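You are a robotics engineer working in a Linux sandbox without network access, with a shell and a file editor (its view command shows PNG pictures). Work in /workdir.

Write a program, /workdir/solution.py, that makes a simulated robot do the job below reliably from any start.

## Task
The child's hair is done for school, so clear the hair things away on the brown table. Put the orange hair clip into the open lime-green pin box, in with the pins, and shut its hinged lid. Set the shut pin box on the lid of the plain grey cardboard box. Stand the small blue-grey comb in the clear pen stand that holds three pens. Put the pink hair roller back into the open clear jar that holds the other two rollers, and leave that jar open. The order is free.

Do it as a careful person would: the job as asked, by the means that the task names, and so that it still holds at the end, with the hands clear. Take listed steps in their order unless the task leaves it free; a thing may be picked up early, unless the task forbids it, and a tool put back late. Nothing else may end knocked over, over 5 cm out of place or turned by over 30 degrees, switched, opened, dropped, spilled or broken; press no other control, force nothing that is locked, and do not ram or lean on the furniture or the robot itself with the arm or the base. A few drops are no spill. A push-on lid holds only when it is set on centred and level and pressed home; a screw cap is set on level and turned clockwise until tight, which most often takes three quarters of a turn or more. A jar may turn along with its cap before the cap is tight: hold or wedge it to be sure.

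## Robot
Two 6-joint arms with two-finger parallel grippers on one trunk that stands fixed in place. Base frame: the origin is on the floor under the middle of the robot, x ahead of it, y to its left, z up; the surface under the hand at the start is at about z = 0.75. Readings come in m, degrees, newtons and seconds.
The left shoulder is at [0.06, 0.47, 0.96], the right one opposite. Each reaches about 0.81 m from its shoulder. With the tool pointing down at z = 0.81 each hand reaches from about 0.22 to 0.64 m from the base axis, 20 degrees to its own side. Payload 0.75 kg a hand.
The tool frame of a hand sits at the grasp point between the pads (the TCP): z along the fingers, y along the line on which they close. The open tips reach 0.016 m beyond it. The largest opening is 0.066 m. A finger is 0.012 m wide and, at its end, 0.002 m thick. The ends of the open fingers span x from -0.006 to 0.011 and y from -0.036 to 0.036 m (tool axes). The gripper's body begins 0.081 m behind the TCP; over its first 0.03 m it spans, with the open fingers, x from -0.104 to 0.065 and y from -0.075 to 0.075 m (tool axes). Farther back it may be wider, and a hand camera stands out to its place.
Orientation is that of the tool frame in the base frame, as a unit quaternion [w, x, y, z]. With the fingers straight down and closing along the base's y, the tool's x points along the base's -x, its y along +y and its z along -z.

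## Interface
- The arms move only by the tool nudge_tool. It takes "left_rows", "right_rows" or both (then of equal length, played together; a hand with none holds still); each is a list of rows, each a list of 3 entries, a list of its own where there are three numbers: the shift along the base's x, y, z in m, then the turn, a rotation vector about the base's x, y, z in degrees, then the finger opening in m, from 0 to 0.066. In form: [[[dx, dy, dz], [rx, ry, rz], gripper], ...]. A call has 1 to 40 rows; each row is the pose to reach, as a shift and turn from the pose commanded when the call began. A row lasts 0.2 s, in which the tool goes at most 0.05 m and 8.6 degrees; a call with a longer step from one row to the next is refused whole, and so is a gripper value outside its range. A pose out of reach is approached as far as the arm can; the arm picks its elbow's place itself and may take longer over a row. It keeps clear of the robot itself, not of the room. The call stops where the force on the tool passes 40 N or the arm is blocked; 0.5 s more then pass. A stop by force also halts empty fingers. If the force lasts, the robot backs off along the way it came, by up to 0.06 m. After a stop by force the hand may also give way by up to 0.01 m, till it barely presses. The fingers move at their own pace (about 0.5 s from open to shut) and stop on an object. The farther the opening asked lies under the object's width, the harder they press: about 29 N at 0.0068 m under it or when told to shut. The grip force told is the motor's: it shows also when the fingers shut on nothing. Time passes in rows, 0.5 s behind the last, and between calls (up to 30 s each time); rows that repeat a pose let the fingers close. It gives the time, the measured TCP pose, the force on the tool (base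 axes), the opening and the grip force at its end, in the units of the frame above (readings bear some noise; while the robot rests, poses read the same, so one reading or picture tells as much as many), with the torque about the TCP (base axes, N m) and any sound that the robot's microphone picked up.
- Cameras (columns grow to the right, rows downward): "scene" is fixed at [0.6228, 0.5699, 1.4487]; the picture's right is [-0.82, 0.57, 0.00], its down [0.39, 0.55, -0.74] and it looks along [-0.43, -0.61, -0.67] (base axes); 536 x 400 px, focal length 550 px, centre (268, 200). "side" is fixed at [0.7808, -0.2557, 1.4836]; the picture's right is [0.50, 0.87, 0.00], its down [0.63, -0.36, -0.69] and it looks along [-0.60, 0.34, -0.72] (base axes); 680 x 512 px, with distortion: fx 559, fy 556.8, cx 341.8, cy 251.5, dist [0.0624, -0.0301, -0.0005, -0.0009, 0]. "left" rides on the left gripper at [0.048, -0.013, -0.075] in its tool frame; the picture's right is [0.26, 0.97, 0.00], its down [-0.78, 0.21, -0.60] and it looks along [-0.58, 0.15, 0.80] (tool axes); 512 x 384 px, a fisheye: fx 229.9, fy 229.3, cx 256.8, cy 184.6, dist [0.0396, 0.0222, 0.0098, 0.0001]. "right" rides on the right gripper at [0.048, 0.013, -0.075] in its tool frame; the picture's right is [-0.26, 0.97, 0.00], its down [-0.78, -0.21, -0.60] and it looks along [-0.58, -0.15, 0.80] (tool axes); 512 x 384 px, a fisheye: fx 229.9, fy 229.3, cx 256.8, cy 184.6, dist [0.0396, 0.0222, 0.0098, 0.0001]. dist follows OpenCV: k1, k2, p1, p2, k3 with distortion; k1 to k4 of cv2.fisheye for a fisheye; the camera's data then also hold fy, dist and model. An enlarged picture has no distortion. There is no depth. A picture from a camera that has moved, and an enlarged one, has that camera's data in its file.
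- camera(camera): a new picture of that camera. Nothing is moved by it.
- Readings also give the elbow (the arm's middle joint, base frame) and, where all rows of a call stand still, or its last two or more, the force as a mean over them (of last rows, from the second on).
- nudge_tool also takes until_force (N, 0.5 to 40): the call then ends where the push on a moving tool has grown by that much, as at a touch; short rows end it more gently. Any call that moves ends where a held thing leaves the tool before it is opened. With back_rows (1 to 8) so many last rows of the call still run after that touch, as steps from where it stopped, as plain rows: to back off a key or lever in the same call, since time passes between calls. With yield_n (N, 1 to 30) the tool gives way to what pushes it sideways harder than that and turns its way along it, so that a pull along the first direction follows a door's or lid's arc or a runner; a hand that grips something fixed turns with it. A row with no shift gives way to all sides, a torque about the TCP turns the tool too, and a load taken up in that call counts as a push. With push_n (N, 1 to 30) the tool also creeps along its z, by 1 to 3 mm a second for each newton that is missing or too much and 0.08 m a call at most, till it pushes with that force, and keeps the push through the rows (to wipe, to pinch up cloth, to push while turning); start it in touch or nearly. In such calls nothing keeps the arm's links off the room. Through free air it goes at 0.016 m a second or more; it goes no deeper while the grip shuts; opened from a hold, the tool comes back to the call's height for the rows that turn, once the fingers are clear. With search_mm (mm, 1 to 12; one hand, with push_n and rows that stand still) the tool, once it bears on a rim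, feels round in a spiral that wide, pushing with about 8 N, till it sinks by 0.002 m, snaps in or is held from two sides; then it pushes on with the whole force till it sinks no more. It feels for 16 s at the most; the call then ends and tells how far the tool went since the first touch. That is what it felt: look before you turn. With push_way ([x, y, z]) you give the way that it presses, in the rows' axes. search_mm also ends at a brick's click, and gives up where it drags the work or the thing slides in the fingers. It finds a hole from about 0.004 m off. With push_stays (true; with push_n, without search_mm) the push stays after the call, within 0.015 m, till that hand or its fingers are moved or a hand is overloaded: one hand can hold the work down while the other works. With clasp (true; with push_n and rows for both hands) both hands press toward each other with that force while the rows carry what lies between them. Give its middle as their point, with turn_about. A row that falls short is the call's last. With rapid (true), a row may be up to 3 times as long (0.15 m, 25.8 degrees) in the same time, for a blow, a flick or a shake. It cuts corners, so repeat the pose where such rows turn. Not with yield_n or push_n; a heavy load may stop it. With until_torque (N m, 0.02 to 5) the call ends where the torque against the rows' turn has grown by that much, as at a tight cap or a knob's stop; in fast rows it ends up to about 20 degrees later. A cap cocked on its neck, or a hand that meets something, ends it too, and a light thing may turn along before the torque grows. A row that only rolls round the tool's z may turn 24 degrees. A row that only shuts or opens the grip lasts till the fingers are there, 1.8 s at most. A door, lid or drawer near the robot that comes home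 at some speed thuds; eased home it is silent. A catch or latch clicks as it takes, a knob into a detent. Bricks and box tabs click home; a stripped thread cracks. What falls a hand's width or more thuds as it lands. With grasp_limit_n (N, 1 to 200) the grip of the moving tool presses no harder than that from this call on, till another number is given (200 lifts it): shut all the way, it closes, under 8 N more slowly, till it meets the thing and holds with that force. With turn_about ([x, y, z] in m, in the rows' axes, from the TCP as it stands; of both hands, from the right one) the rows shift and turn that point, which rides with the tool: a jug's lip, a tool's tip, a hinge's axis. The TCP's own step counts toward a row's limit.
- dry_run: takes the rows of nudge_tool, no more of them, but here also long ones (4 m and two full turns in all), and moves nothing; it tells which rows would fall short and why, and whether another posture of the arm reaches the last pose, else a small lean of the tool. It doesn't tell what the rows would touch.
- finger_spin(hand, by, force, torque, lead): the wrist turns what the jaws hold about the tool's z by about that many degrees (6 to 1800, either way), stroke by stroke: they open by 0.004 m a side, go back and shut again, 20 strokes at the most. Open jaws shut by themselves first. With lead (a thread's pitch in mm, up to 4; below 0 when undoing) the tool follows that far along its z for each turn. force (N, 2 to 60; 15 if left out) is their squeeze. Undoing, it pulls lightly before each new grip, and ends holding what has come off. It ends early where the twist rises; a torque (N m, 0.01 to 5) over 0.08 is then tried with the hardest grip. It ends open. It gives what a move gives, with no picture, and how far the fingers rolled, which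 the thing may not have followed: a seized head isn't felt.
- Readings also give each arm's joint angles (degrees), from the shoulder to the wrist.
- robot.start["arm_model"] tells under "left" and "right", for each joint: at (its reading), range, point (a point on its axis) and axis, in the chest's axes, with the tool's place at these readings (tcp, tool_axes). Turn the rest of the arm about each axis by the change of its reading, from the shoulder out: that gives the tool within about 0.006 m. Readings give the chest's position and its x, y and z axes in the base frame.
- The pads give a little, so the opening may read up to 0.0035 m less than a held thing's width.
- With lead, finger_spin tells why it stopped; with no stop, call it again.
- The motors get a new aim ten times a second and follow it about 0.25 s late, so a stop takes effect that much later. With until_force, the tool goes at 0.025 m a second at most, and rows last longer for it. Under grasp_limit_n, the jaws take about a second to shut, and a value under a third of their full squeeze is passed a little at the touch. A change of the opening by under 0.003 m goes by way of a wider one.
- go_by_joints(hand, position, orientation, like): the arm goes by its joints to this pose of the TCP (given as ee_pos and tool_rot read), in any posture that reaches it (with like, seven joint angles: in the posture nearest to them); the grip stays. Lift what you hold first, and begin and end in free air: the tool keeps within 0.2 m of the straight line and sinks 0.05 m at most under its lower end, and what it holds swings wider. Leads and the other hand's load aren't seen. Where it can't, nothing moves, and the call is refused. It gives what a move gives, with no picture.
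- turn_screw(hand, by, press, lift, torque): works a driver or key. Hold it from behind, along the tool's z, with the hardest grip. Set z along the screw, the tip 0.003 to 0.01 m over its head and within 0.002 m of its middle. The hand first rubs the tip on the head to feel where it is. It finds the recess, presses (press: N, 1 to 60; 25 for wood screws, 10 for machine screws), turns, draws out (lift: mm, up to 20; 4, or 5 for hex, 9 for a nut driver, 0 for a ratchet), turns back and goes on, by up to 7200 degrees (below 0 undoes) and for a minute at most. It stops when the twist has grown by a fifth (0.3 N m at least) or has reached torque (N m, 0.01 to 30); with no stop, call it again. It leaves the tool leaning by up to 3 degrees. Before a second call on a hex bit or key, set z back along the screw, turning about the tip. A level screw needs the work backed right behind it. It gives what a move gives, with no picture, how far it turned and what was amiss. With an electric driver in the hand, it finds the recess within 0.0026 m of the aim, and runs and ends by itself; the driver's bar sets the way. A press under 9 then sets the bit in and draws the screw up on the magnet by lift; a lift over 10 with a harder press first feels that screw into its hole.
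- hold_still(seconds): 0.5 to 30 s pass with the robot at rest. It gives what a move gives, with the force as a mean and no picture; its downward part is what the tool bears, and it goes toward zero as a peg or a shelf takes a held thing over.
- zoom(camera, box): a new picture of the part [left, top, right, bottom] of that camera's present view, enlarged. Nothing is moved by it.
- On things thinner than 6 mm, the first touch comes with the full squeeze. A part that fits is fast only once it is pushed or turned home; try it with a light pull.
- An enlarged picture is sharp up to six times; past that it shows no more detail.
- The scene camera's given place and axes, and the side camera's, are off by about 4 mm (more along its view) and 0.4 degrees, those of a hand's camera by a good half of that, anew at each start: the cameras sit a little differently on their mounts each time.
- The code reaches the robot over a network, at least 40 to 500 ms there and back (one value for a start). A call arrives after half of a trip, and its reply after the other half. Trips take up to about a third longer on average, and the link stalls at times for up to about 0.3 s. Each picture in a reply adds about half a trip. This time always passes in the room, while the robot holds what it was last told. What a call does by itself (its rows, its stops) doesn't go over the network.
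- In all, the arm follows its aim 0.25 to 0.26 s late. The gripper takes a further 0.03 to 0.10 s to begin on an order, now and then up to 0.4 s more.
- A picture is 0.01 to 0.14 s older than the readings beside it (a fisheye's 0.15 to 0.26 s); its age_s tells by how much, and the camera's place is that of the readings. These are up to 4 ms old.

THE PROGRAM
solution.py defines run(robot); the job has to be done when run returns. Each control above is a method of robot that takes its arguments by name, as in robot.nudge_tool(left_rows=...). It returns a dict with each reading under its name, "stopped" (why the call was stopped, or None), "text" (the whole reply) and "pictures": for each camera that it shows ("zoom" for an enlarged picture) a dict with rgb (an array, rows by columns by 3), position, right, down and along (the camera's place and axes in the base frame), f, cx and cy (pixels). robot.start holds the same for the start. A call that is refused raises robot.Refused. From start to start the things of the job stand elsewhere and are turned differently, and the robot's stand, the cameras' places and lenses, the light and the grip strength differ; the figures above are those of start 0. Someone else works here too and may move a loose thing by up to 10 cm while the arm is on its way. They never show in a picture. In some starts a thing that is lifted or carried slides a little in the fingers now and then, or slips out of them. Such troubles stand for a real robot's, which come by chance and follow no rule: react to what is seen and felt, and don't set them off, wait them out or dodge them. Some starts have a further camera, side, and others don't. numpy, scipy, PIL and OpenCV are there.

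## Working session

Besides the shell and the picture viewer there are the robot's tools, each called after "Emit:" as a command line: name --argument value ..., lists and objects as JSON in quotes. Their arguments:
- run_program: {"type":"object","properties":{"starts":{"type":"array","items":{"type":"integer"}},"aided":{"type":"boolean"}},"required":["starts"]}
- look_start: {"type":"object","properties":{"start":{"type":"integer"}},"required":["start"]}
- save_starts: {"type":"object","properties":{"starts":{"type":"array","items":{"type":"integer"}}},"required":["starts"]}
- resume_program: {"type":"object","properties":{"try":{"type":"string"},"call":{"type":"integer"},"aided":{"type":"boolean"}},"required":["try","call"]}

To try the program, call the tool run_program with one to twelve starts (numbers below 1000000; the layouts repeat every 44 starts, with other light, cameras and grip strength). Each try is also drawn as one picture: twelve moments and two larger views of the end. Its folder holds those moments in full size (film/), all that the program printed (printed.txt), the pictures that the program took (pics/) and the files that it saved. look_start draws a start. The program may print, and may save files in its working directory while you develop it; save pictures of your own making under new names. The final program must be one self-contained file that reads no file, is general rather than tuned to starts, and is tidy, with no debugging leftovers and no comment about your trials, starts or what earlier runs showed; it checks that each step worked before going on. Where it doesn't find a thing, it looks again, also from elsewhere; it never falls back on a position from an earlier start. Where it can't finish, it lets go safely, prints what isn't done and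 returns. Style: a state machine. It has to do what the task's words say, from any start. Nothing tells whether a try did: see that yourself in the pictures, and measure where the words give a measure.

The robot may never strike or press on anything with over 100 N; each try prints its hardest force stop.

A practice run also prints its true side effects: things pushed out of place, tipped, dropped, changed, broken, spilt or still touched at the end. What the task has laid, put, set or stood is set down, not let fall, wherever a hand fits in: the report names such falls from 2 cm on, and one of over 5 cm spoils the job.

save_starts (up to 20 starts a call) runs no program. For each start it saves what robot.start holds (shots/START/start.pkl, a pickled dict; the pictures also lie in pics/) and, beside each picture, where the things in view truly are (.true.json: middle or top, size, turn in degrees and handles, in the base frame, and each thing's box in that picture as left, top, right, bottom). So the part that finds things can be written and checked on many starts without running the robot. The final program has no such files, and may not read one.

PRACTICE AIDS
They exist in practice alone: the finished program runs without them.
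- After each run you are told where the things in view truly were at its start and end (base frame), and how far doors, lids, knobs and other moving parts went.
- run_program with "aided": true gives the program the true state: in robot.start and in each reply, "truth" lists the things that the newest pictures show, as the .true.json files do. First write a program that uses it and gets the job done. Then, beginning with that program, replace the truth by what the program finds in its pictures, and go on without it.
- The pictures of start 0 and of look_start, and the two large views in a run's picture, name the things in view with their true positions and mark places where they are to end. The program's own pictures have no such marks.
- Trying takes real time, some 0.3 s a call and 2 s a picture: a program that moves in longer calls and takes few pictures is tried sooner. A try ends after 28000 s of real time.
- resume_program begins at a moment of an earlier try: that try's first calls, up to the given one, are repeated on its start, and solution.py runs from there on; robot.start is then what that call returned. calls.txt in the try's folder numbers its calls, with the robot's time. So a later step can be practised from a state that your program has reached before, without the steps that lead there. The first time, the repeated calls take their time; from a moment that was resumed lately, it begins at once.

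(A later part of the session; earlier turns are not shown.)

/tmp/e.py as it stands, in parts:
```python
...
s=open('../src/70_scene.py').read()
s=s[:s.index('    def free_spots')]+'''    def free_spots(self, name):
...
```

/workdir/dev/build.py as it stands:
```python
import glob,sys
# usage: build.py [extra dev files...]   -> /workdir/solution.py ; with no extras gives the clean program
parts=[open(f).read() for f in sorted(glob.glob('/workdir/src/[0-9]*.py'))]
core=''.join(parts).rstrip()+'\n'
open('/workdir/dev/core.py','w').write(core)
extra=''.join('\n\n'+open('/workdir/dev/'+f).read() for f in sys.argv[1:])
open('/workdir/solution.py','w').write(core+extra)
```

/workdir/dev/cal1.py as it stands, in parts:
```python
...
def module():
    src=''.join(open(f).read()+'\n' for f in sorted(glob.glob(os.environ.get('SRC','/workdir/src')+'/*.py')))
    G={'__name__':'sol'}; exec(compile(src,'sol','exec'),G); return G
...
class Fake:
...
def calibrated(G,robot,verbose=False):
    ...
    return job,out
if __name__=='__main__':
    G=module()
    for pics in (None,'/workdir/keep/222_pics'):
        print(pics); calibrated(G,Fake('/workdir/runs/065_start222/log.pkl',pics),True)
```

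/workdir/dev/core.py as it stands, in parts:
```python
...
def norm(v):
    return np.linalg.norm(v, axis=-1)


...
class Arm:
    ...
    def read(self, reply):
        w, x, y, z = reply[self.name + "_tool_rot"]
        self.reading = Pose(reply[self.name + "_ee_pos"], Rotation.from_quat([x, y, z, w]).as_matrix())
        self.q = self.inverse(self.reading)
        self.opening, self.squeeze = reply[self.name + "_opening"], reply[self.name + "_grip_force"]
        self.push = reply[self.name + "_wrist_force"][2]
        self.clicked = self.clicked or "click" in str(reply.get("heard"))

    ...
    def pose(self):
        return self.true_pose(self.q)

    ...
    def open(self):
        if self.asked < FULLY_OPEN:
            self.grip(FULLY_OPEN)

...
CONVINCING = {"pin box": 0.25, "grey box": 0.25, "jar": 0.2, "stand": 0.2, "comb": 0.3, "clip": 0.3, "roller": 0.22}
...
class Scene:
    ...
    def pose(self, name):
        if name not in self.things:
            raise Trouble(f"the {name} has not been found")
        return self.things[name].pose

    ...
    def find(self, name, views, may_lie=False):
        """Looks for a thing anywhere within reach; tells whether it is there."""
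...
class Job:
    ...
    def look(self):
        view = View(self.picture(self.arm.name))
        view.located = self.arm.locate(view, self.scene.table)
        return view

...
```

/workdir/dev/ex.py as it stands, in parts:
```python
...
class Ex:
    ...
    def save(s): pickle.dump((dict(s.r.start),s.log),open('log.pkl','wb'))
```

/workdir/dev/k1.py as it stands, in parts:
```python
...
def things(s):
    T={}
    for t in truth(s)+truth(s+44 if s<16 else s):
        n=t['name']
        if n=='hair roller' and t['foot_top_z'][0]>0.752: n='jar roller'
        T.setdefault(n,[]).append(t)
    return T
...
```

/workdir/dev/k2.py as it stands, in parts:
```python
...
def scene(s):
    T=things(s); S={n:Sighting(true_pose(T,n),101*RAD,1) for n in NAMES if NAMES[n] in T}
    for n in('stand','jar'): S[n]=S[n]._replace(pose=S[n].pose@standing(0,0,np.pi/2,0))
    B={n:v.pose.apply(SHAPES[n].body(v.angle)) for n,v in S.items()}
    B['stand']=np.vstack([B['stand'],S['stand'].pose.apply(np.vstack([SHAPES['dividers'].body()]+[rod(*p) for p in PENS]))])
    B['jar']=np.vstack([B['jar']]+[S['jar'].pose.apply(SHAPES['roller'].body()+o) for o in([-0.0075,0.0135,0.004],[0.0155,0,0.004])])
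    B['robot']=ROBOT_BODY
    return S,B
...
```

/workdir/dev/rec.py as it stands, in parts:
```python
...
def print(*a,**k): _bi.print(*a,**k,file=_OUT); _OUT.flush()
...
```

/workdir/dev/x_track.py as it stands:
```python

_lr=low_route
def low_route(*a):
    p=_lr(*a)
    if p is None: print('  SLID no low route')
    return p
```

```bash
cd /workdir/dev; mkdir -p /workdir/ds; cat > ds.py <<'E'
# builds ds/NAME.pkl: the calibrated survey views, the two close views of the stand, the table's top and the truth
from cal1 import *
import time
def packv(v): return dict(rgb=cv2.imencode('.png',v.rgb)[1],p=np.array(v.pose.p),R=np.array(v.pose.R),f=v.f,c=v.c,lens=v.lens,k=v.k,hidden=np.packbits(v.hidden))
def unpackv(G,d):
    v=G['View'].__new__(G['View']); v.rgb=cv2.imdecode(d['rgb'],1); v.pose=G['Pose'](d['p'],d['R']); v.f,v.c,v.lens,v.k=d['f'],d['c'],d['lens'],d['k']
    v.hidden=np.unpackbits(d['hidden'])[:v.rgb.shape[0]*v.rgb.shape[1]].reshape(v.rgb.shape[:2]); v.wood=None; v.cues={}; v.q=None; v.located=True; return v
def load(G,f):
    d=pickle.load(open(f,'rb')); sc=G['Scene'](); sc.table.top=np.unpackbits(d['top'])[:850*1200].reshape(850,1200)
    return sc,[unpackv(G,v) for v in d['views']],[unpackv(G,v) for v in d['close']],d['truth']
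def make(G,log,name,pics=None):
    rb=Fake(log,pics); job,out=calibrated(G,rb); close=[]
    for k in range(2):
        j=rb.n
        while rb.L[j][0]!='camera': j+=1
        job.arm=[a for a in job.arms if a.name==rb.L[j][1]['camera']][0]; job.arm.read(rb.L[j][2]); job.arm.error_cov=job.arm.error_cov+2*G['DRIFT']
        close.append(job.look())
    truth={}
    for t in rb.start.get('truth') or []: truth.setdefault(t['name'],t)
    pickle.dump(dict(views=[packv(v) for v in out['views']],close=[packv(v) for v in close],top=np.packbits(job.scene.table.top),truth=truth),open('/workdir/ds/%s.pkl'%name,'wb'))
if __name__=='__main__':
    G=module()
    for d in sys.argv[1:]:
        name=os.path.basename(d)
        if os.path.exists('/workdir/ds/%s.pkl'%name): continue
        t=time.time()
        try: make(G,d+'/log.pkl',name); print(name,'%.0f'%(time.time()-t),flush=True)
        except Exception as e: print(name,'ERR',repr(e)[:100],flush=True)
E
ls -d /workdir/runs/0{69,63,62,61,60,58,54,53,52,50,46,45,44,43,42}_start* > dslist.txt; wc -l dslist.txt
(OMP_NUM_THREADS=1 nohup python3 ds.py $(cat dslist.txt) > ds.log 2>&1 &)
python3 build.py x_trace.py x_track.py rec.py; sleep 45; cat ds.log
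```

```text
118 dslist.txt
042_start88 ERR KeyError('left_tool_rot')
042_start89 ERR KeyError('left_tool_rot')
042_start90 ERR KeyError('left_tool_rot')
```

Emit:
run_program --starts '[1038,1040]' --aided true

```text
start 1038: the program ran to its end; ended at 543 s after 280 calls; force stops 0; side effects: pen stand tipped; pen red was pushed out of place; pen white was pushed out of place; pen stand was pushed out of place; pen grey was pushed out of place; picture: runs/074_start1038/film.png
truly, at the start (base frame, m): orange hair clip middle [0.539, -0.113, 0.751], turned 132.0 degrees; pin box middle [0.574, -0.046, 0.76], turned 78.0 degrees; pin box lid middle [0.535, -0.038, 0.799], turned to 101.1 degrees (shut 0.0, open 115.0); gift box lid middle [0.636, 0.128, 0.811], turned -45.0 degrees; fine comb middle [0.319, 0.036, 0.751], turned -45.0 degrees; pen stand middle [0.417, 0.177, 0.788], turned -45.0 degrees; hair roller middle [0.515, 0.0, 0.78], turned -5.0 degrees; roller jar middle [0.495, 0.071, 0.794], turned -45.0 degrees; pen middle [0.408, 0.176, 0.812], turned -42.0 degrees; pen middle [0.431, 0.153, 0.811], turned -46.0 degrees; pen middle [0.416, 0.193, 0.808], turned -44.0 degrees; hair roller middle [0.48, 0.075, 0.784], turned -99.0 degrees; hair roller middle [0.506, 0.082, 0.784], turned -99.0 degrees; charging plug middle [0.48, 0.261, 0.753], turned -174.0 degrees; orange hair clip jaw middle [0.537, -0.111, 0.758], turned to -0.0 degrees (shut 0.0, open 26.0); hair pin middle [0.561, -0.043, 0.755], turned 83.0 degrees
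truly, at the end (base frame, m): orange hair clip middle [0.647, 0.123, 0.82], turned 42.0 degrees; pin box middle [0.638, 0.126, 0.823], turned -15.0 degrees; pin box lid middle [0.638, 0.126, 0.837], turned to -0.0 degrees (shut 0.0, open 115.0); gift box lid middle [0.637, 0.127, 0.811], turned -45.0 degrees; fine comb middle [0.354, 0.368, 0.808], turned 111.0 degrees; pen stand middle [0.514, 0.299, 0.79], turned -17.0 degrees; hair roller middle [0.496, 0.055, 0.784], turned -6.0 degrees; roller jar middle [0.495, 0.071, 0.794], turned -45.0 degrees; folded notice middle [0.333, 0.4, 0.757], its own corners [[0.305, 0.317, 0.75], [0.306, 0.317, 0.766], [0.292, 0.476, 0.778], [0.288, 0.476, 0.75]], 53% lying open; phone middle [0.455, 0.39, 0.754], turned -174.0 degrees; pen middle [0.507, 0.324, 0.765], turned 25.0 degrees; pen middle [0.539, 0.329, 0.789], turned 166.0 degrees; charging plug middle [0.502, 0.286, 0.753], turned 174.0 degrees; pen middle [0.572, 0.363, 0.773], turned -25.0 degrees; right wardrobe door middle [0.034, 0.846, 1.019], turned to 0.0 degrees (shut 0.0, open 88.0)
truly, parts that move: pin box lid turns from 0 (shut) to 115 (open) degrees: 101.1 at the start, 0 to 101.1 on the way, -0 at the end; orange hair clip jaw turns from 0 (shut) to 26 (open) degrees: -0 at the start, -0 to -0 on the way, -0 at the end; right wardrobe door turns from 0 (shut) to 88 (open) degrees: 0 at the start, 0 to 0 on the way, 0 at the end

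start 1040: the program ran to its end; ended at 511 s after 266 calls; force stops 0; side effects: none; picture: runs/074_start1040/film.png
truly, at the start (base frame, m): orange hair clip middle [0.534, -0.105, 0.751], turned 51.0 degrees; pin box middle [0.425, -0.047, 0.76], turned -164.0 degrees; pin box lid middle [0.436, -0.085, 0.799], turned to 101.1 degrees (shut 0.0, open 115.0); gift box lid middle [0.566, 0.128, 0.811], turned -45.0 degrees; fine comb middle [0.248, 0.036, 0.751], turned -45.0 degrees; pen stand middle [0.346, 0.177, 0.788], turned -45.0 degrees; hair roller middle [0.51, -0.143, 0.78], turned -39.0 degrees; roller jar middle [0.424, 0.071, 0.794], turned -45.0 degrees; pen middle [0.337, 0.176, 0.812], turned -42.0 degrees; pen middle [0.36, 0.153, 0.811], turned -46.0 degrees; pen middle [0.345, 0.193, 0.808], turned -44.0 degrees; hair pin middle [0.429, -0.06, 0.755], turned -159.0 degrees; hair pin middle [0.425, -0.046, 0.755], turned -164.0 degrees; hair pin middle [0.421, -0.033, 0.755], turned -169.0 degrees; orange hair clip jaw middle [0.536, -0.103, 0.758], turned to -0.0 degrees (shut 0.0, open 26.0); hair roller middle [0.409, 0.075, 0.784], turned -99.0 degrees
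truly, at the end (base frame, m): orange hair clip middle [0.573, 0.125, 0.82], turned -29.0 degrees; pin box middle [0.572, 0.126, 0.823], turned -164.0 degrees; pin box lid middle [0.572, 0.126, 0.837], turned to -0.0 degrees (shut 0.0, open 115.0); gift box lid middle [0.566, 0.128, 0.811], turned -45.0 degrees; fine comb middle [0.339, 0.162, 0.801], turned -44.0 degrees; pen stand middle [0.346, 0.177, 0.788], turned -45.0 degrees; hair roller middle [0.43, 0.057, 0.784], turned 39.0 degrees; roller jar middle [0.426, 0.071, 0.794], turned -45.0 degrees; folded notice middle [0.269, 0.401, 0.765], its own corners [[0.234, 0.317, 0.75], [0.26, 0.32, 0.807], [0.243, 0.479, 0.807], [0.218, 0.476, 0.75]], 53% lying open; phone middle [0.384, 0.388, 0.754], turned -174.0 degrees; pen middle [0.345, 0.193, 0.808], turned -44.0 degrees; charging plug middle [0.409, 0.261, 0.753], turned -174.0 degrees; pen middle [0.338, 0.177, 0.813], turned -41.0 degrees; pen middle [0.36, 0.153, 0.811], turned -46.0 degrees; trinket box lid middle [0.692, 0.5, 0.904], turned to -0.0 degrees (shut 0.0, open 105.0); radio tuning knob middle [0.627, 0.407, 0.777], turned to 0.0 degrees (shut 0.0, open 270.0)
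truly, parts that move: pin box lid turns from 0 (shut) to 115 (open) degrees: 101.1 at the start, -0 to 101.1 on the way, -0 at the end; orange hair clip jaw turns from 0 (shut) to 26 (open) degrees: -0 at the start, -0 to -0 on the way, -0 at the end; radio tuning knob turns from 0 (shut) to 270 (open) degrees: 0 at the start, 0 to 0 on the way, 0 at the end; trinket box lid turns from 0 (shut) to 105 (open) degrees: -0 at the start, -0 to -0 on the way, -0 at the end; card wallet flap turns from 0 (shut) to 170 (open) degrees: -0 at the start, -0 to -0 on the way, -0 at the end; right arm of the glasses turns from 0 (shut) to 78 (open) degrees: -0 at the start, -0 to -0 on the way, -0 at the end
```

```bash
cd /workdir/dev; cat ds.log | awk '{print $1,$2}' | sed 's/_start/:/' | tr '\n' ';'; echo; grep -m3 -n "stand" ../runs/074_start1038/out.txt | cut -c1-260; grep "stowed\|confirm stand\|follow stand" ../runs/074_start1038/out.txt | head -12; grep -h -o "stand ([^|]*" ../runs/0{5,6}*/out.txt | grep -o "q.*" | sort | awk '{a[NR]=$1} END{print NR,a[1],a[2],a[3],a[int(NR*.05)],a[int(NR/2)],a[NR]}'
```

```text
042:88 ERR;042:89 ERR;042:90 ERR;042:91 ERR;042:92 ERR;042:93 ERR;042:94 ERR;042:95 ERR;043:100 ERR;043:101 ERR;043:102 ERR;043:103 ERR;043:96 ERR;043:97 ERR;043:98 ERR;043:99 ERR;044:110 ERR;044:111 ERR;044:112 ERR;044:113 ERR;044:114 ERR;044:115 ERR;044:116 ERR;044:117 ERR;045:118 ERR;045:119 ERR;045:120 ERR;045:121 ERR;045:122 ERR;045:123 ERR;045:124 ERR;045:125 ERR;046:104 ERR;046:105 ERR;
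3:  follow stand #24  [-0.9 -0.7] -0.3° q0.29 
5:   pin box (574,-46) 78° q0.43 | grey box (636,128) 45° q0.52 | jar (494,71) 0° q0.43 | stand (334,353) 7° q0.29 | comb (319,36) 45° q0.50 | clip (541,-113) -48° q0.58 | roller (516,-0) 0° q0.38
29:  plan comb comb -> stand left 6.0 (346,63,2) tilt 25 az -135 cam dn => (354,365,92) tilt 65 az -158 cam up
  follow stand #24  [-0.9 -0.7] -0.3° q0.29 
  stowed roller True
  confirm stand False [6.5 5.5] q0.15
  follow stand #85  [-1.2  1.1] 1.9° q0.24 
  confirm stand False [7.3 8.6] q0.16
  confirm stand False [6.8 6.9] q0.17
  follow stand #107  [ 0.2 -1. ] -2.8° q0.25 
  stowed comb True
  stowed clip True [ 0.4 -0.3  6.3] q0.50
  follow stand #239  [1.6 1.5] -0.0° q0.30 
  stowed pin box True [ 1.8 -4.3 63. ] q0.45
117 q0.33 q0.34 q0.35 q0.35 q0.41 q0.53
```

```bash
cd /workdir/dev; pkill -f ds.py; python3 - <<'E'
s=open('ds.py').read()
s=s.replace("job.arm.read(rb.L[j][2]);","job.arm.read(rb.L[j-1][2]);")
open('ds.py','w').write(s)
E
ls -dr /workdir/runs/0{74,69,63,62,61,60,58,54,53,52,50,46,45,44,43,42}_start* > dslist.txt
(OMP_NUM_THREADS=1 nohup python3 ds.py $(awk 'NR%2' dslist.txt) > ds.log 2>&1 &); (OMP_NUM_THREADS=1 nohup python3 ds.py $(awk 'NR%2==0' dslist.txt) > ds2.log 2>&1 &)
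ls /workdir/keep/1040/pics | grep png | sed 's/.png//' | tr '\n' ' ' | cut -c700-; sleep 50; cat ds.log ds2.log
```

```text
 345_right 347_right 350_right 353_right 367_right 370_right 375_left 382_right 386_right 393_left 397_left 406_left 408_left 411_left 413_left 416_left 430_left 433_left 
074_start1040 ERR ValueError('max() iterable argument is empty')
069_start241 ERR ValueError('max() iterable argument is empty')
074_start1038 ERR ValueError('max() iterable argument is empty')
069_start240 ERR ValueError('max() iterable argument is empty')
```

```bash
cd /workdir/dev; pkill -f ds.py; python3 - <<'E'
s=open('ds.py').read()
s=s.replace("close.append(job.look())","close.append(G['Job'].look(job))")
open('ds.py','w').write(s)
E
(OMP_NUM_THREADS=1 nohup python3 ds.py $(awk 'NR%2' dslist.txt) > ds.log 2>&1 &); (OMP_NUM_THREADS=1 nohup python3 ds.py $(awk 'NR%2==0' dslist.txt) > ds2.log 2>&1 &)
ls /workdir/keep/1040/pics | grep png | sed 's/.png//' | tr '\n' ' ' | cut -c480-
python3 - <<'E'
from PIL import Image, ImageDraw
import glob,os
a=sorted(glob.glob('/workdir/keep/1040/pics/*.png')); sc=[i for i,f in enumerate(a) if 'scene' in f]; print([os.path.basename(a[i]) for i in sc])
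k=sc[2]; fs=a[k-2:k+1]+[a[k+5],a[k+9],a[k+10],a[-2],a[-1]]
W=Image.new('RGB',(4*400,2*300))
for i,f in enumerate(fs):
    im=Image.open(f).convert('RGB').resize((400,300)); ImageDraw.Draw(im).text((4,4),os.path.basename(f),fill=(255,255,0)); W.paste(im,(400*(i%4),300*(i//4)))
W.save('/workdir/v/s1040.png')
E
sleep 30; cat ds.log ds2.log
```

```text
43_right 250_right 252_right 256_right 268_right 271_right 277_left 281_left 291_left 294_left 300_scene 302_right 304_right 306_right 308_right 311_left 314_left 316_left 318_left 322_right 327_right 333_right 337_right 345_right 347_right 350_right 353_right 367_right 370_right 375_left 382_right 386_right 393_left 397_left 406_left 408_left 411_left 413_left 416_left 430_left 433_left 
['000_scene.png', '004_scene.png', '300_scene.png']
074_start1040 20
074_start1038 23
```

View /workdir/v/s1040.png

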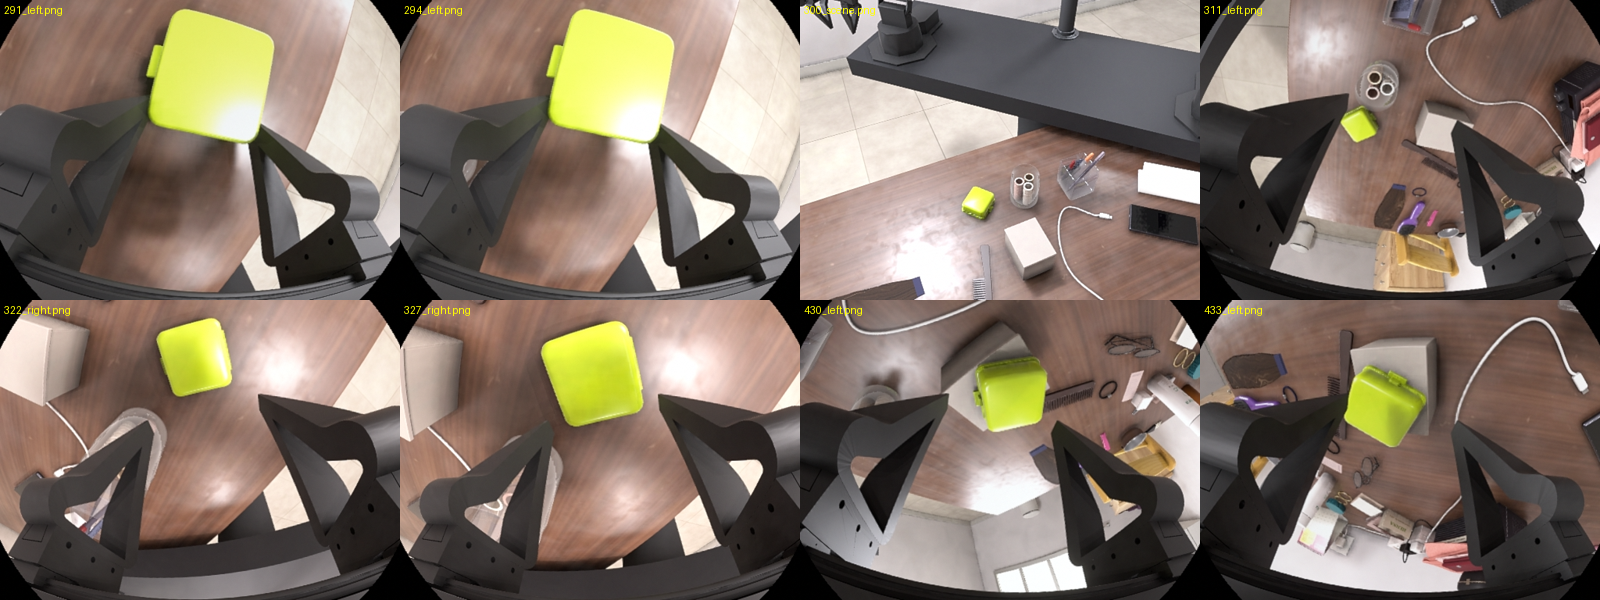

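```bash
cd /workdir/dev; cat > mg.py <<'E'
# margins of the survey's finds: every fitted guess with its quality, true or false
from ds import *
G=module(); globals().update({k:v for k,v in G.items() if not k.startswith('__')})
TN={'pin box':'pin box','grey box':'gift box lid','jar':'roller jar','stand':'pen stand','comb':'fine comb','clip':'orange hair clip','roller':'hair roller'}
def one(f):
    sc,views,close,truth=load(G,f); R={}; rf=sc.refit; got=[]
    def refit(*a): r=rf(*a); got.append(r); return r
    sc.refit=refit
    for name in CONVINCING:
        got.clear(); ok=sc.find(name,views); t=np.array(truth[TN[name]]['centre'][:2])
        R[name]=dict(all=[(np.array(s.pose.p),np.array(s.pose.R),s.angle,s.quality,float(norm(s.pose.p[:2]-t))) for s in got],err=float(norm(sc.pose(name).p[:2]-t)) if ok else None,q=sc.things[name].quality if ok else 0)
    return R
if __name__=='__main__':
    out=sys.argv[1]; os.makedirs(out,exist_ok=True)
    for f in sys.argv[2:]:
        n=os.path.basename(f)
        if os.path.exists(out+'/'+n): continue
        try: pickle.dump(one(f),open(out+'/'+n,'wb'))
        except Exception as e: print(n,'ERR',repr(e)[:100],flush=True)
E
sleep 560; cat ds.log ds2.log | wc -l; grep ERR ds.log ds2.log | head
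```

```text
70
```

```bash
cd /workdir/dev; cat slips.py | head -20; grep -l "held thing left" ../runs/0[456]*/out.txt | wc -l; python3 slips.py 042 043 044 045 046 050 052 053 054 058 060 061 062 063 069 2>&1 | cut -c1-200 | tail -50
```

```text
import pickle,glob,sys,numpy as np
np.set_printoptions(precision=0,suppress=True,linewidth=200)
NM={'roller':'hair roller','comb':'fine comb','clip':'orange hair clip','pin box':'pin box'}
n=0; H={}
for d in sorted(sum([glob.glob('/workdir/runs/%s_*'%p) for p in sys.argv[1:]],[])):
    try: L=pickle.load(open(d+'/log.pkl','rb'))
    except Exception: continue
    n+=1; thing=state=None; calls=[l for l in L if l[0]!='note']; k=0; last={}
    for l in L:
        if l[0]=='note':
            kw=l[2] if isinstance(l[2],dict) else l[1]
            if l[1]=='state' or (isinstance(l[1],dict) and 'thing' in l[1]): state,thing,holder=kw['name'],kw['thing'],kw['holder']
            continue
        r=l[2]; k+=1
        if l[0]=='nudge_tool':
            side='left' if 'left_rows' in l[1] else 'right'
            rows=l[1][side+'_rows']; p=np.array(r[side+'_ee_pos'])
            if state=='deliver' and side in last and len(rows)>8:
                zs=last[side][2]+np.array([x[0][2] for x in rows])-0.766
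                H.setdefault((thing,holder),[]).append((zs.max()*1e3,zs.mean()*1e3,len(rows)))
21
043_start100 pin box > grey box tip z 80 at [442. -26.] lands [451. -49. 763.] dist 25 tilt 5
043_start101 pin box > grey box tip z 43 at [350.   0.] lands [375.  -1. 760.] dist 25 tilt 0
043_start97 comb > stand tip z 38 at [267. 254.] lands [299. 257. 751.] dist 32 tilt 90
044_start115 pin box > None tip z 42 at [505. -75.] lands [515. -47. 760.] dist 30 tilt 0
045_start120 pin box > grey box tip z 131 at [375. -21.] lands [359. -25. 760.] dist 16 tilt 0
045_start120 pin box > grey box tip z 47 at [332. -32.] lands [355. -26. 760.] dist 24 tilt 0
045_start122 pin box > grey box tip z 41 at [337. -39.] lands [364. -37. 760.] dist 27 tilt 0
045_start123 comb > stand tip z 132 at [279. 129.] lands [317. 105. 751.] dist 45 tilt 90
045_start123 comb > stand tip z 37 at [273. 123.] lands [296. 150. 751.] dist 36 tilt 90
050_start66 pin box > grey box tip z 47 at [ 349. -131.] lands [ 370. -132.  760.] dist 21 tilt 0
050_start66 pin box > grey box tip z 72 at [443. -67.] lands [ 411. -105.  760.] dist 49 tilt 0
050_start67 pin box > None tip z 42 at [452. -66.] lands [459. -47. 760.] dist 20 tilt 0
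050_start67 pin box > grey box tip z 86 at [496.  74.] lands [422.   9. 760.] dist 99 tilt 0
053_start148 pin box > grey box tip z 83 at [ 340. -148.] lands [ 303. -171.  760.] dist 44 tilt 0
054_start162 pin box > grey box tip z 43 at [404. -48.] lands [433. -65. 760.] dist 33 tilt 0
054_start163 pin box > grey box tip z 41 at [383.  20.] lands [385.   3. 760.] dist 17 tilt 0
058_start200 clip > pin box tip z 144 at [ 601. -119.] lands [ 119. -188.    1.] dist 487 tilt 0
058_start211 comb > stand tip z 32 at [277. 132.] lands [250. 107. 751.] dist 37 tilt 90
060_start166 pin box > grey box tip z 115 at [333.  73.] lands [309.  54. 782.] dist 30 tilt 86
060_start171 comb > stand tip z 34 at [307.  24.] lands [282.   3. 751.] dist 33 tilt 90
060_start171 pin box > grey box tip z 49 at [376. -69.] lands [400. -82. 760.] dist 28 tilt 0
061_start173 pin box > None tip z 49 at [441. -91.] lands [424. -77. 760.] dist 22 tilt 0
062_start177 comb > stand tip z 71 at [330.  68.] lands [308.  52. 751.] dist 27 tilt 90
062_start182 pin box > None tip z 48 at [456. -17.] lands [487. -10. 760.] dist 31 tilt 0
118 runs
('clip', 'pin box') 129 max z pct [ 46. 101. 147. 184.] mean z [ 31.  78. 108.] rows [22. 30.]
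('clip', None) 7 max z pct [ 42.  73. 125. 126.] mean z [36. 57. 94.] rows [19. 26.]
('comb', 'stand') 268 max z pct [144. 172. 227. 266.] mean z [109. 137. 176.] rows [13. 36.]
('comb', None) 8 max z pct [135. 194. 228. 234.] mean z [ 86. 168. 190.] rows [20. 28.]
('pin box', 'grey box') 290 max z pct [100. 127. 173. 226.] mean z [ 80. 110. 147.] rows [17. 25.]
('pin box', None) 73 max z pct [ 41.  59. 139. 178.] mean z [30. 44. 97.] rows [21. 31.]
('roller', 'jar') 232 max z pct [134. 149. 168. 196.] mean z [113. 125. 141.] rows [12. 18.]
('roller', None) 23 max z pct [ 77.  85. 153. 175.] mean z [ 67.  81. 126.] rows [13. 21.]
```

```bash
cd /workdir; ls; ls ds | wc -l; ps aux | grep -E "ds.py|mg.py" | head; tail -3 dev/ds.log dev/ds2.log 2>/dev/null; wc -l src/*
```

```text
clean_051.py
clean_064.py
clean_070.py
dev
ds
keep
pics
runs
shots
solution.py
src
src_035
src_041
src_043
src_046pre
src_050
src_051
src_062
src_070
start0
v
73
agent    18801  0.0  0.0   4324  2628 ?        S    05:19   0:00 grep -E ds.py|mg.py
   136 src/10_base.py
   267 src/20_view.py
   330 src/30_arm.py
   152 src/40_things.py
   176 src/50_sight.py
   384 src/60_plan.py
   217 src/70_scene.py
   549 src/80_job.py
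  2211 total
```

```bash
cd /workdir; cat src/70_scene.py
```

```text
# ---------------------------------------------------------------- what is known of the table

# The least quality at which a fit counts as the thing, in the order in which things are looked for.
CONVINCING = {"pin box": 0.25, "grey box": 0.25, "jar": 0.2, "stand": 0.2, "comb": 0.3, "clip": 0.3, "roller": 0.22}
HOLDERS = {"roller": "jar", "comb": "stand", "clip": "pin box", "pin box": "grey box"}
ON_ITS_SIDE = Pose([0, 0, ROLLER_RADIUS], turn(1, np.pi / 2)) @ Pose([0, 0, -ROLLER_HEIGHT / 2])
PEN_CAPS = grid(*[np.arange(-0.05, 0.05, 0.003)] * 2, np.arange(0.09, 0.125, 0.008))
STAND_INSIDE = grid(*[np.arange(-0.03, 0.031, 0.003)] * 2, np.arange(0.02, 0.08, 0.006))
EVERYWHERE = np.array([0.42, 0.04]), np.array([0.25, 0.44])
NOTHING = Sighting(Pose(), 0.0, 0.0)


def best_of(sightings):
    return max(sightings, key=lambda seen: seen.quality, default=NOTHING)


def shape_of(name, pose):
    """The model to fit; an upright roller's side is in shade, so it is known by the ring that is on top."""
    if name == "roller" and upright(pose):
        return SHAPES["ring" if pose.R[2, 2] > 0 else "other ring"]
    return SHAPES[name]


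def hints(name, views, table):
    """Where a clear holder may be, as middles and spans, going by the rollers or the orange pen cap in it."""
    if name == "jar":
        return [(seen.pose.p, 0.02) for seen in candidates(views, SHAPES["ring"], 4, *EVERYWHERE, TABLE + JAR_FLOOR)]
    if name != "stand":
        return []
    xs, ys = (np.arange(middle - span, middle + span, 0.003) for middle, span in zip(*EVERYWHERE))
    levels = [strength(views, orangeness, grid(xs, ys, [TABLE + z]).reshape(len(xs), -1, 3))
              for z in np.arange(0.095, 0.125, 0.006)]
    caps = np.max([level - blur(level, 5) for level in levels], 0)
    caps *= table.covers(grid(xs, ys), 0.02).reshape(len(xs), -1)
    return [(np.array([xs[i], ys[j]]), 0.035) for i, j in peaks(caps, 5, 20)]


def rings_in(views, jar):
    """The rollers that stand in the jar."""
    rough = candidates(views, SHAPES["ring"], 5, jar.p, 0.025, TABLE + JAR_FLOOR)
    fine = [fit(views, SHAPES["ring"], seen.pose, on_table(0.001, 0)) for seen in rough]
    rings = []
    for seen in sorted(fine, key=lambda seen: -seen.quality):
        if (seen.quality > 0.18 and norm(seen.pose.p - jar.p) < 0.025
                and all(norm(seen.pose.p - ring.p) > 0.018 for ring in rings)):
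            rings.append(seen.pose)
    return rings


class Scene:
    """The job's things with what they hold, and the heights of everything else."""

    def __init__(self):
        self.table = TableMap()
        self.things, self.contents = {}, {}
        self.latched = False
        self.clutter = ROBOT_BODY

    def pose(self, name):
        if name not in self.things:
            raise Trouble(f"the {name} has not been found")
        return self.things[name].pose

    def body(self, name, lid_swing=1.0):
        points = SHAPES[name].body(self.things[name].angle * lid_swing)
        return self.pose(name).apply(np.vstack([points, self.contents.get(name, points[:0])]))

    def points(self, *but):
        return np.vstack([self.clutter] + [self.body(name) for name in self.things if name not in but])

    def could_spill(self, name):
        return name == "pin box" and not self.latched

    def is_apart(self, name, sureness=0.0):
        """Tells whether the thing is seen away from its holder, with so many times the convincing quality."""
        return (name in self.things and self.things[name].quality >= sureness * CONVINCING[name]
                and norm((self.pose(name).p - self.pose(HOLDERS[name]).p)[:2]) > 0.04)

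    def _vacant(self, name, pose):
        """Tells whether the thing could be there: on the table, and not in another thing's place."""
        return self.table.covers(pose.p[None, :2], 0)[0] and all(
            norm((pose.p - seen.pose.p)[:2]) > 0.8 * (SHAPES[name].girth + SHAPES[other].girth)
            for other, seen in self.things.items() if other != name)

    def _guesses(self, name, views, near, span, lying=False):
        """Rough sightings of a thing, in each way that it may be turned."""
        form = name if name != "roller" else "lying roller" if lying else "ring"
        quarters = {"pin box": range(4), "clip": (0, 2)}.get(name, [0])
        angles = np.array([0, 35, 70, 100]) * RAD if self.could_spill(name) else [0.0]
        rough = [seen for seen in candidates(views, SHAPES[form], 6, near, span) if self._vacant(name, seen.pose)]
        ways = [standing(0, 0, quarter * np.pi / 2, 0) @ (ON_ITS_SIDE if lying else Pose()) for quarter in quarters]
        return [Sighting(seen.pose @ way, angle, 0) for seen in rough[:4] if seen.quality > 0.6 * rough[0].quality
                for way in ways for angle in angles]

    def refit(self, name, views, seen, spread=1.0):
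        shape = shape_of(name, seen.pose)
        twist = 0 if shape.turns == 0 and upright(seen.pose) else 4 * RAD
        sweep = 0 if self.latched else 6 * RAD
        return fit(views, shape, seen.pose, on_table(0.003, twist) * spread, seen.angle, sweep * spread)

    def _best_guess(self, name, views, guesses):
        """The best fit among the guesses; the jar must hold rollers and the stand pens."""
        found = [self.refit(name, views, guess, 1.5) for guess in guesses]
        if name == "jar":
            found = [seen for seen in found if rings_in(views, seen.pose)]
        if name == "stand":
            found = [seen for seen in found if strength(views, orangeness, seen.pose.apply(PEN_CAPS)[None]).max() > 0.1]
        return best_of(found)

    def find(self, name, views, may_lie=False):
        """Looks for a thing anywhere within reach; tells whether it is there."""
        self.things.pop(name, None)
        self.latched &= name != "pin box"
        regions = [EVERYWHERE] + hints(name, views, self.table)
        for lying in (False, True)[:1 + may_lie]:
            guesses = [guess for region in regions for guess in self._guesses(name, views, *region, lying)]
            seen = self._best_guess(name, views, guesses)
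            if seen.quality > CONVINCING[name]:
                self.things[name] = seen
                return True
        return False

    def follow(self, name, views):
        """Finds a thing again at or near its last place; tells whether it is there."""
        last = self.things[name]
        here = self.refit(name, views, last)
        doubtful = here.quality < 1.3 * CONVINCING[name] or name == "clip"
        away = [guess for guess in self._guesses(name, views, last.pose.p, 0.12, not upright(last.pose))
                if doubtful or norm((guess.pose.p - here.pose.p)[:2]) > 0.005]
        there = self._best_guess(name, views, away)
        seen = there if there.quality > 1.15 * here.quality else here
        if seen.quality < CONVINCING[name] * (0.7 if seen is here else 1):
            return False
        step = 2 * np.pi / (SHAPES[name].turns or 360)
        back = step * np.round(wrap(last.pose.yaw - seen.pose.yaw) / step) if upright(seen.pose) else 0
        self.things[name] = seen._replace(pose=seen.pose @ standing(0, 0, back, 0))
        return True

    def confirm(self, name, view):
        """Tells whether the view plainly shows the thing in its place."""
        seen = self.refit(name, [view], self.things[name])
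        if seen.quality < CONVINCING[name] or norm(seen.pose.p - self.pose(name).p) > 0.003:
            return False
        self.things[name] = seen
        return True

    def is_stowed(self, name, views):
        """Tells whether the thing is seen where it is to end."""
        holder = self.pose(HOLDERS[name])
        if name == "roller":
            return self.study_jar(views) > 2
        if name == "comb":
            return max(strength([view], deep_blue, holder.apply(STAND_INSIDE)[None]).mean() for view in views) > 0.03
        floor, tilt = (BOX_FLOOR, 8) if name == "clip" else (GREY_BOX_HEIGHT, 1)
        rough = [seen.pose @ standing(0, 0, yaw, 0)
                 for seen in candidates(views, SHAPES[name], 2, holder.p, 0.025, TABLE + floor)
                 for yaw in np.arange(0, 2 * np.pi, np.pi if name == "clip" else np.pi / 2)]
        seen = best_of(fit(views, SHAPES[name], pose, pivoting(pose, pose, [0.003, 0.003, 0.001], [tilt, tilt, 5]))
                       for pose in rough)
        if seen.quality < CONVINCING[name]:
            return False
        self.things[name], placed = seen, holder.inv() @ seen.pose
        if name == "clip":
            return (np.abs(placed.apply(SHAPES[name].solids[0])) < [0.0315, 0.028, 0.027]).all()
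        return (np.abs(placed.p[:2]) < [0.025, 0.018]).all()

    def study_jar(self, views):
        """Notes where the rollers in the jar stand; gives their number."""
        jar = self.pose("jar")
        rings = rings_in(views, jar)
        if len(rings) >= 2:
            self.contents["jar"] = np.vstack([(jar.inv() @ ring).apply(SHAPES["roller"].body()) for ring in rings])
        return len(rings)

    def study_stand(self, views):
        """Notes which way round the stand's dividers are and how its pens lean."""
        turned = [self.pose("stand") @ standing(0, 0, quarter * np.pi / 2, 0) for quarter in range(4)]
        stand = max(turned, key=lambda pose: fit(views, SHAPES["dividers"], pose, on_table(0.0006, 0.3 * RAD)).quality)
        pens = [np.linspace(*ends, 30)[:, None] + circle(PEN_RADIUS, 0)[::3] for ends in find_pens(views, stand)]
        self.things["stand"] = self.things["stand"]._replace(pose=stand)
        self.contents["stand"] = np.vstack([SHAPES["dividers"].body(), np.reshape(pens, (-1, 3))])

    def stow(self, name):
        """Counts a thing among its holder's contents from now on."""
        if name in self.things:
            points = self.pose(HOLDERS[name]).inv().apply(self.body(name))
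            self.contents[HOLDERS[name]] = np.vstack([points, self.contents.get(HOLDERS[name], points[:0])])
            del self.things[name]

    def map_clutter(self, views):
        """Whatever no picture sees bare wood through is taken as filled, from the table up."""
        xs, ys, zs = np.arange(0.18, 0.82, 0.004), np.arange(-0.44, 0.56, 0.004), np.arange(0.002, 0.14, 0.005)
        voxels = grid(xs, ys, TABLE + zs).reshape(len(xs), -1, 3)
        free = sum(view.sample(cv2.erode(np.float32(view.bare()), np.ones((2, 2))), voxels) > 0.98 for view in views)
        heights = 0.005 * np.cumprod(free.reshape(len(xs), len(ys), -1) == 0, 2).sum(2)
        cells = grid(xs, ys)
        bodies = np.vstack([[0, 0, 0]] + [self.body(name) for name in self.things])
        known = binary_fill_holes((cKDTree(bodies[:, :2]).query(cells)[0] < 0.014).reshape(heights.shape))
        heights *= ~known & self.table.covers(cells, 0.02).reshape(heights.shape)
        heights = heights[:len(xs) // 2 * 2, :len(ys) // 2 * 2].reshape(len(xs) // 2, 2, -1, 2).max((1, 3)).ravel()
        tops = np.c_[grid(xs[1::2] - 0.002, ys[1::2] - 0.002), heights]
        columns = np.vstack([tops - depth * UP for depth in np.arange(0, 0.14, 0.04)])
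        self.clutter = np.vstack([ROBOT_BODY, columns[columns[:, 2] > 0.001] + TABLE * UP])

    def free_spots(self, name):
        """Poses on the bare table for the thing, the cheaper the more room it has there and on to its holder."""
        spots = grid(np.arange(0.22, 0.6, 0.02), np.arange(-0.3, 0.4, 0.02))
        radius, others = norm(SHAPES[name].points[:, :2]).max(), self.points(name, HOLDERS[name])
        gaps = cKDTree(self.points(name)[:, :2]).query(spots)[0] - radius
        onward = np.linspace(spots, self.pose(HOLDERS[name]).p[:2], 12)
        leeway = cKDTree(others[others[:, 2] > TABLE + 0.05, :2]).query(onward)[0]
        costs = 3 * np.clip(1 - gaps / 0.07, 0, 1) ** 2 + 4 * np.clip(1 - leeway / 0.07, 0, 1).mean(0)
        good = (gaps > 0.012) & self.table.covers(spots, radius + 0.035)
        index, yaw = grid(np.flatnonzero(good), np.arange(12) * np.pi / 6).T
        return standing(*spots[index.astype(int)].T, yaw), costs[index.astype(int)]
```

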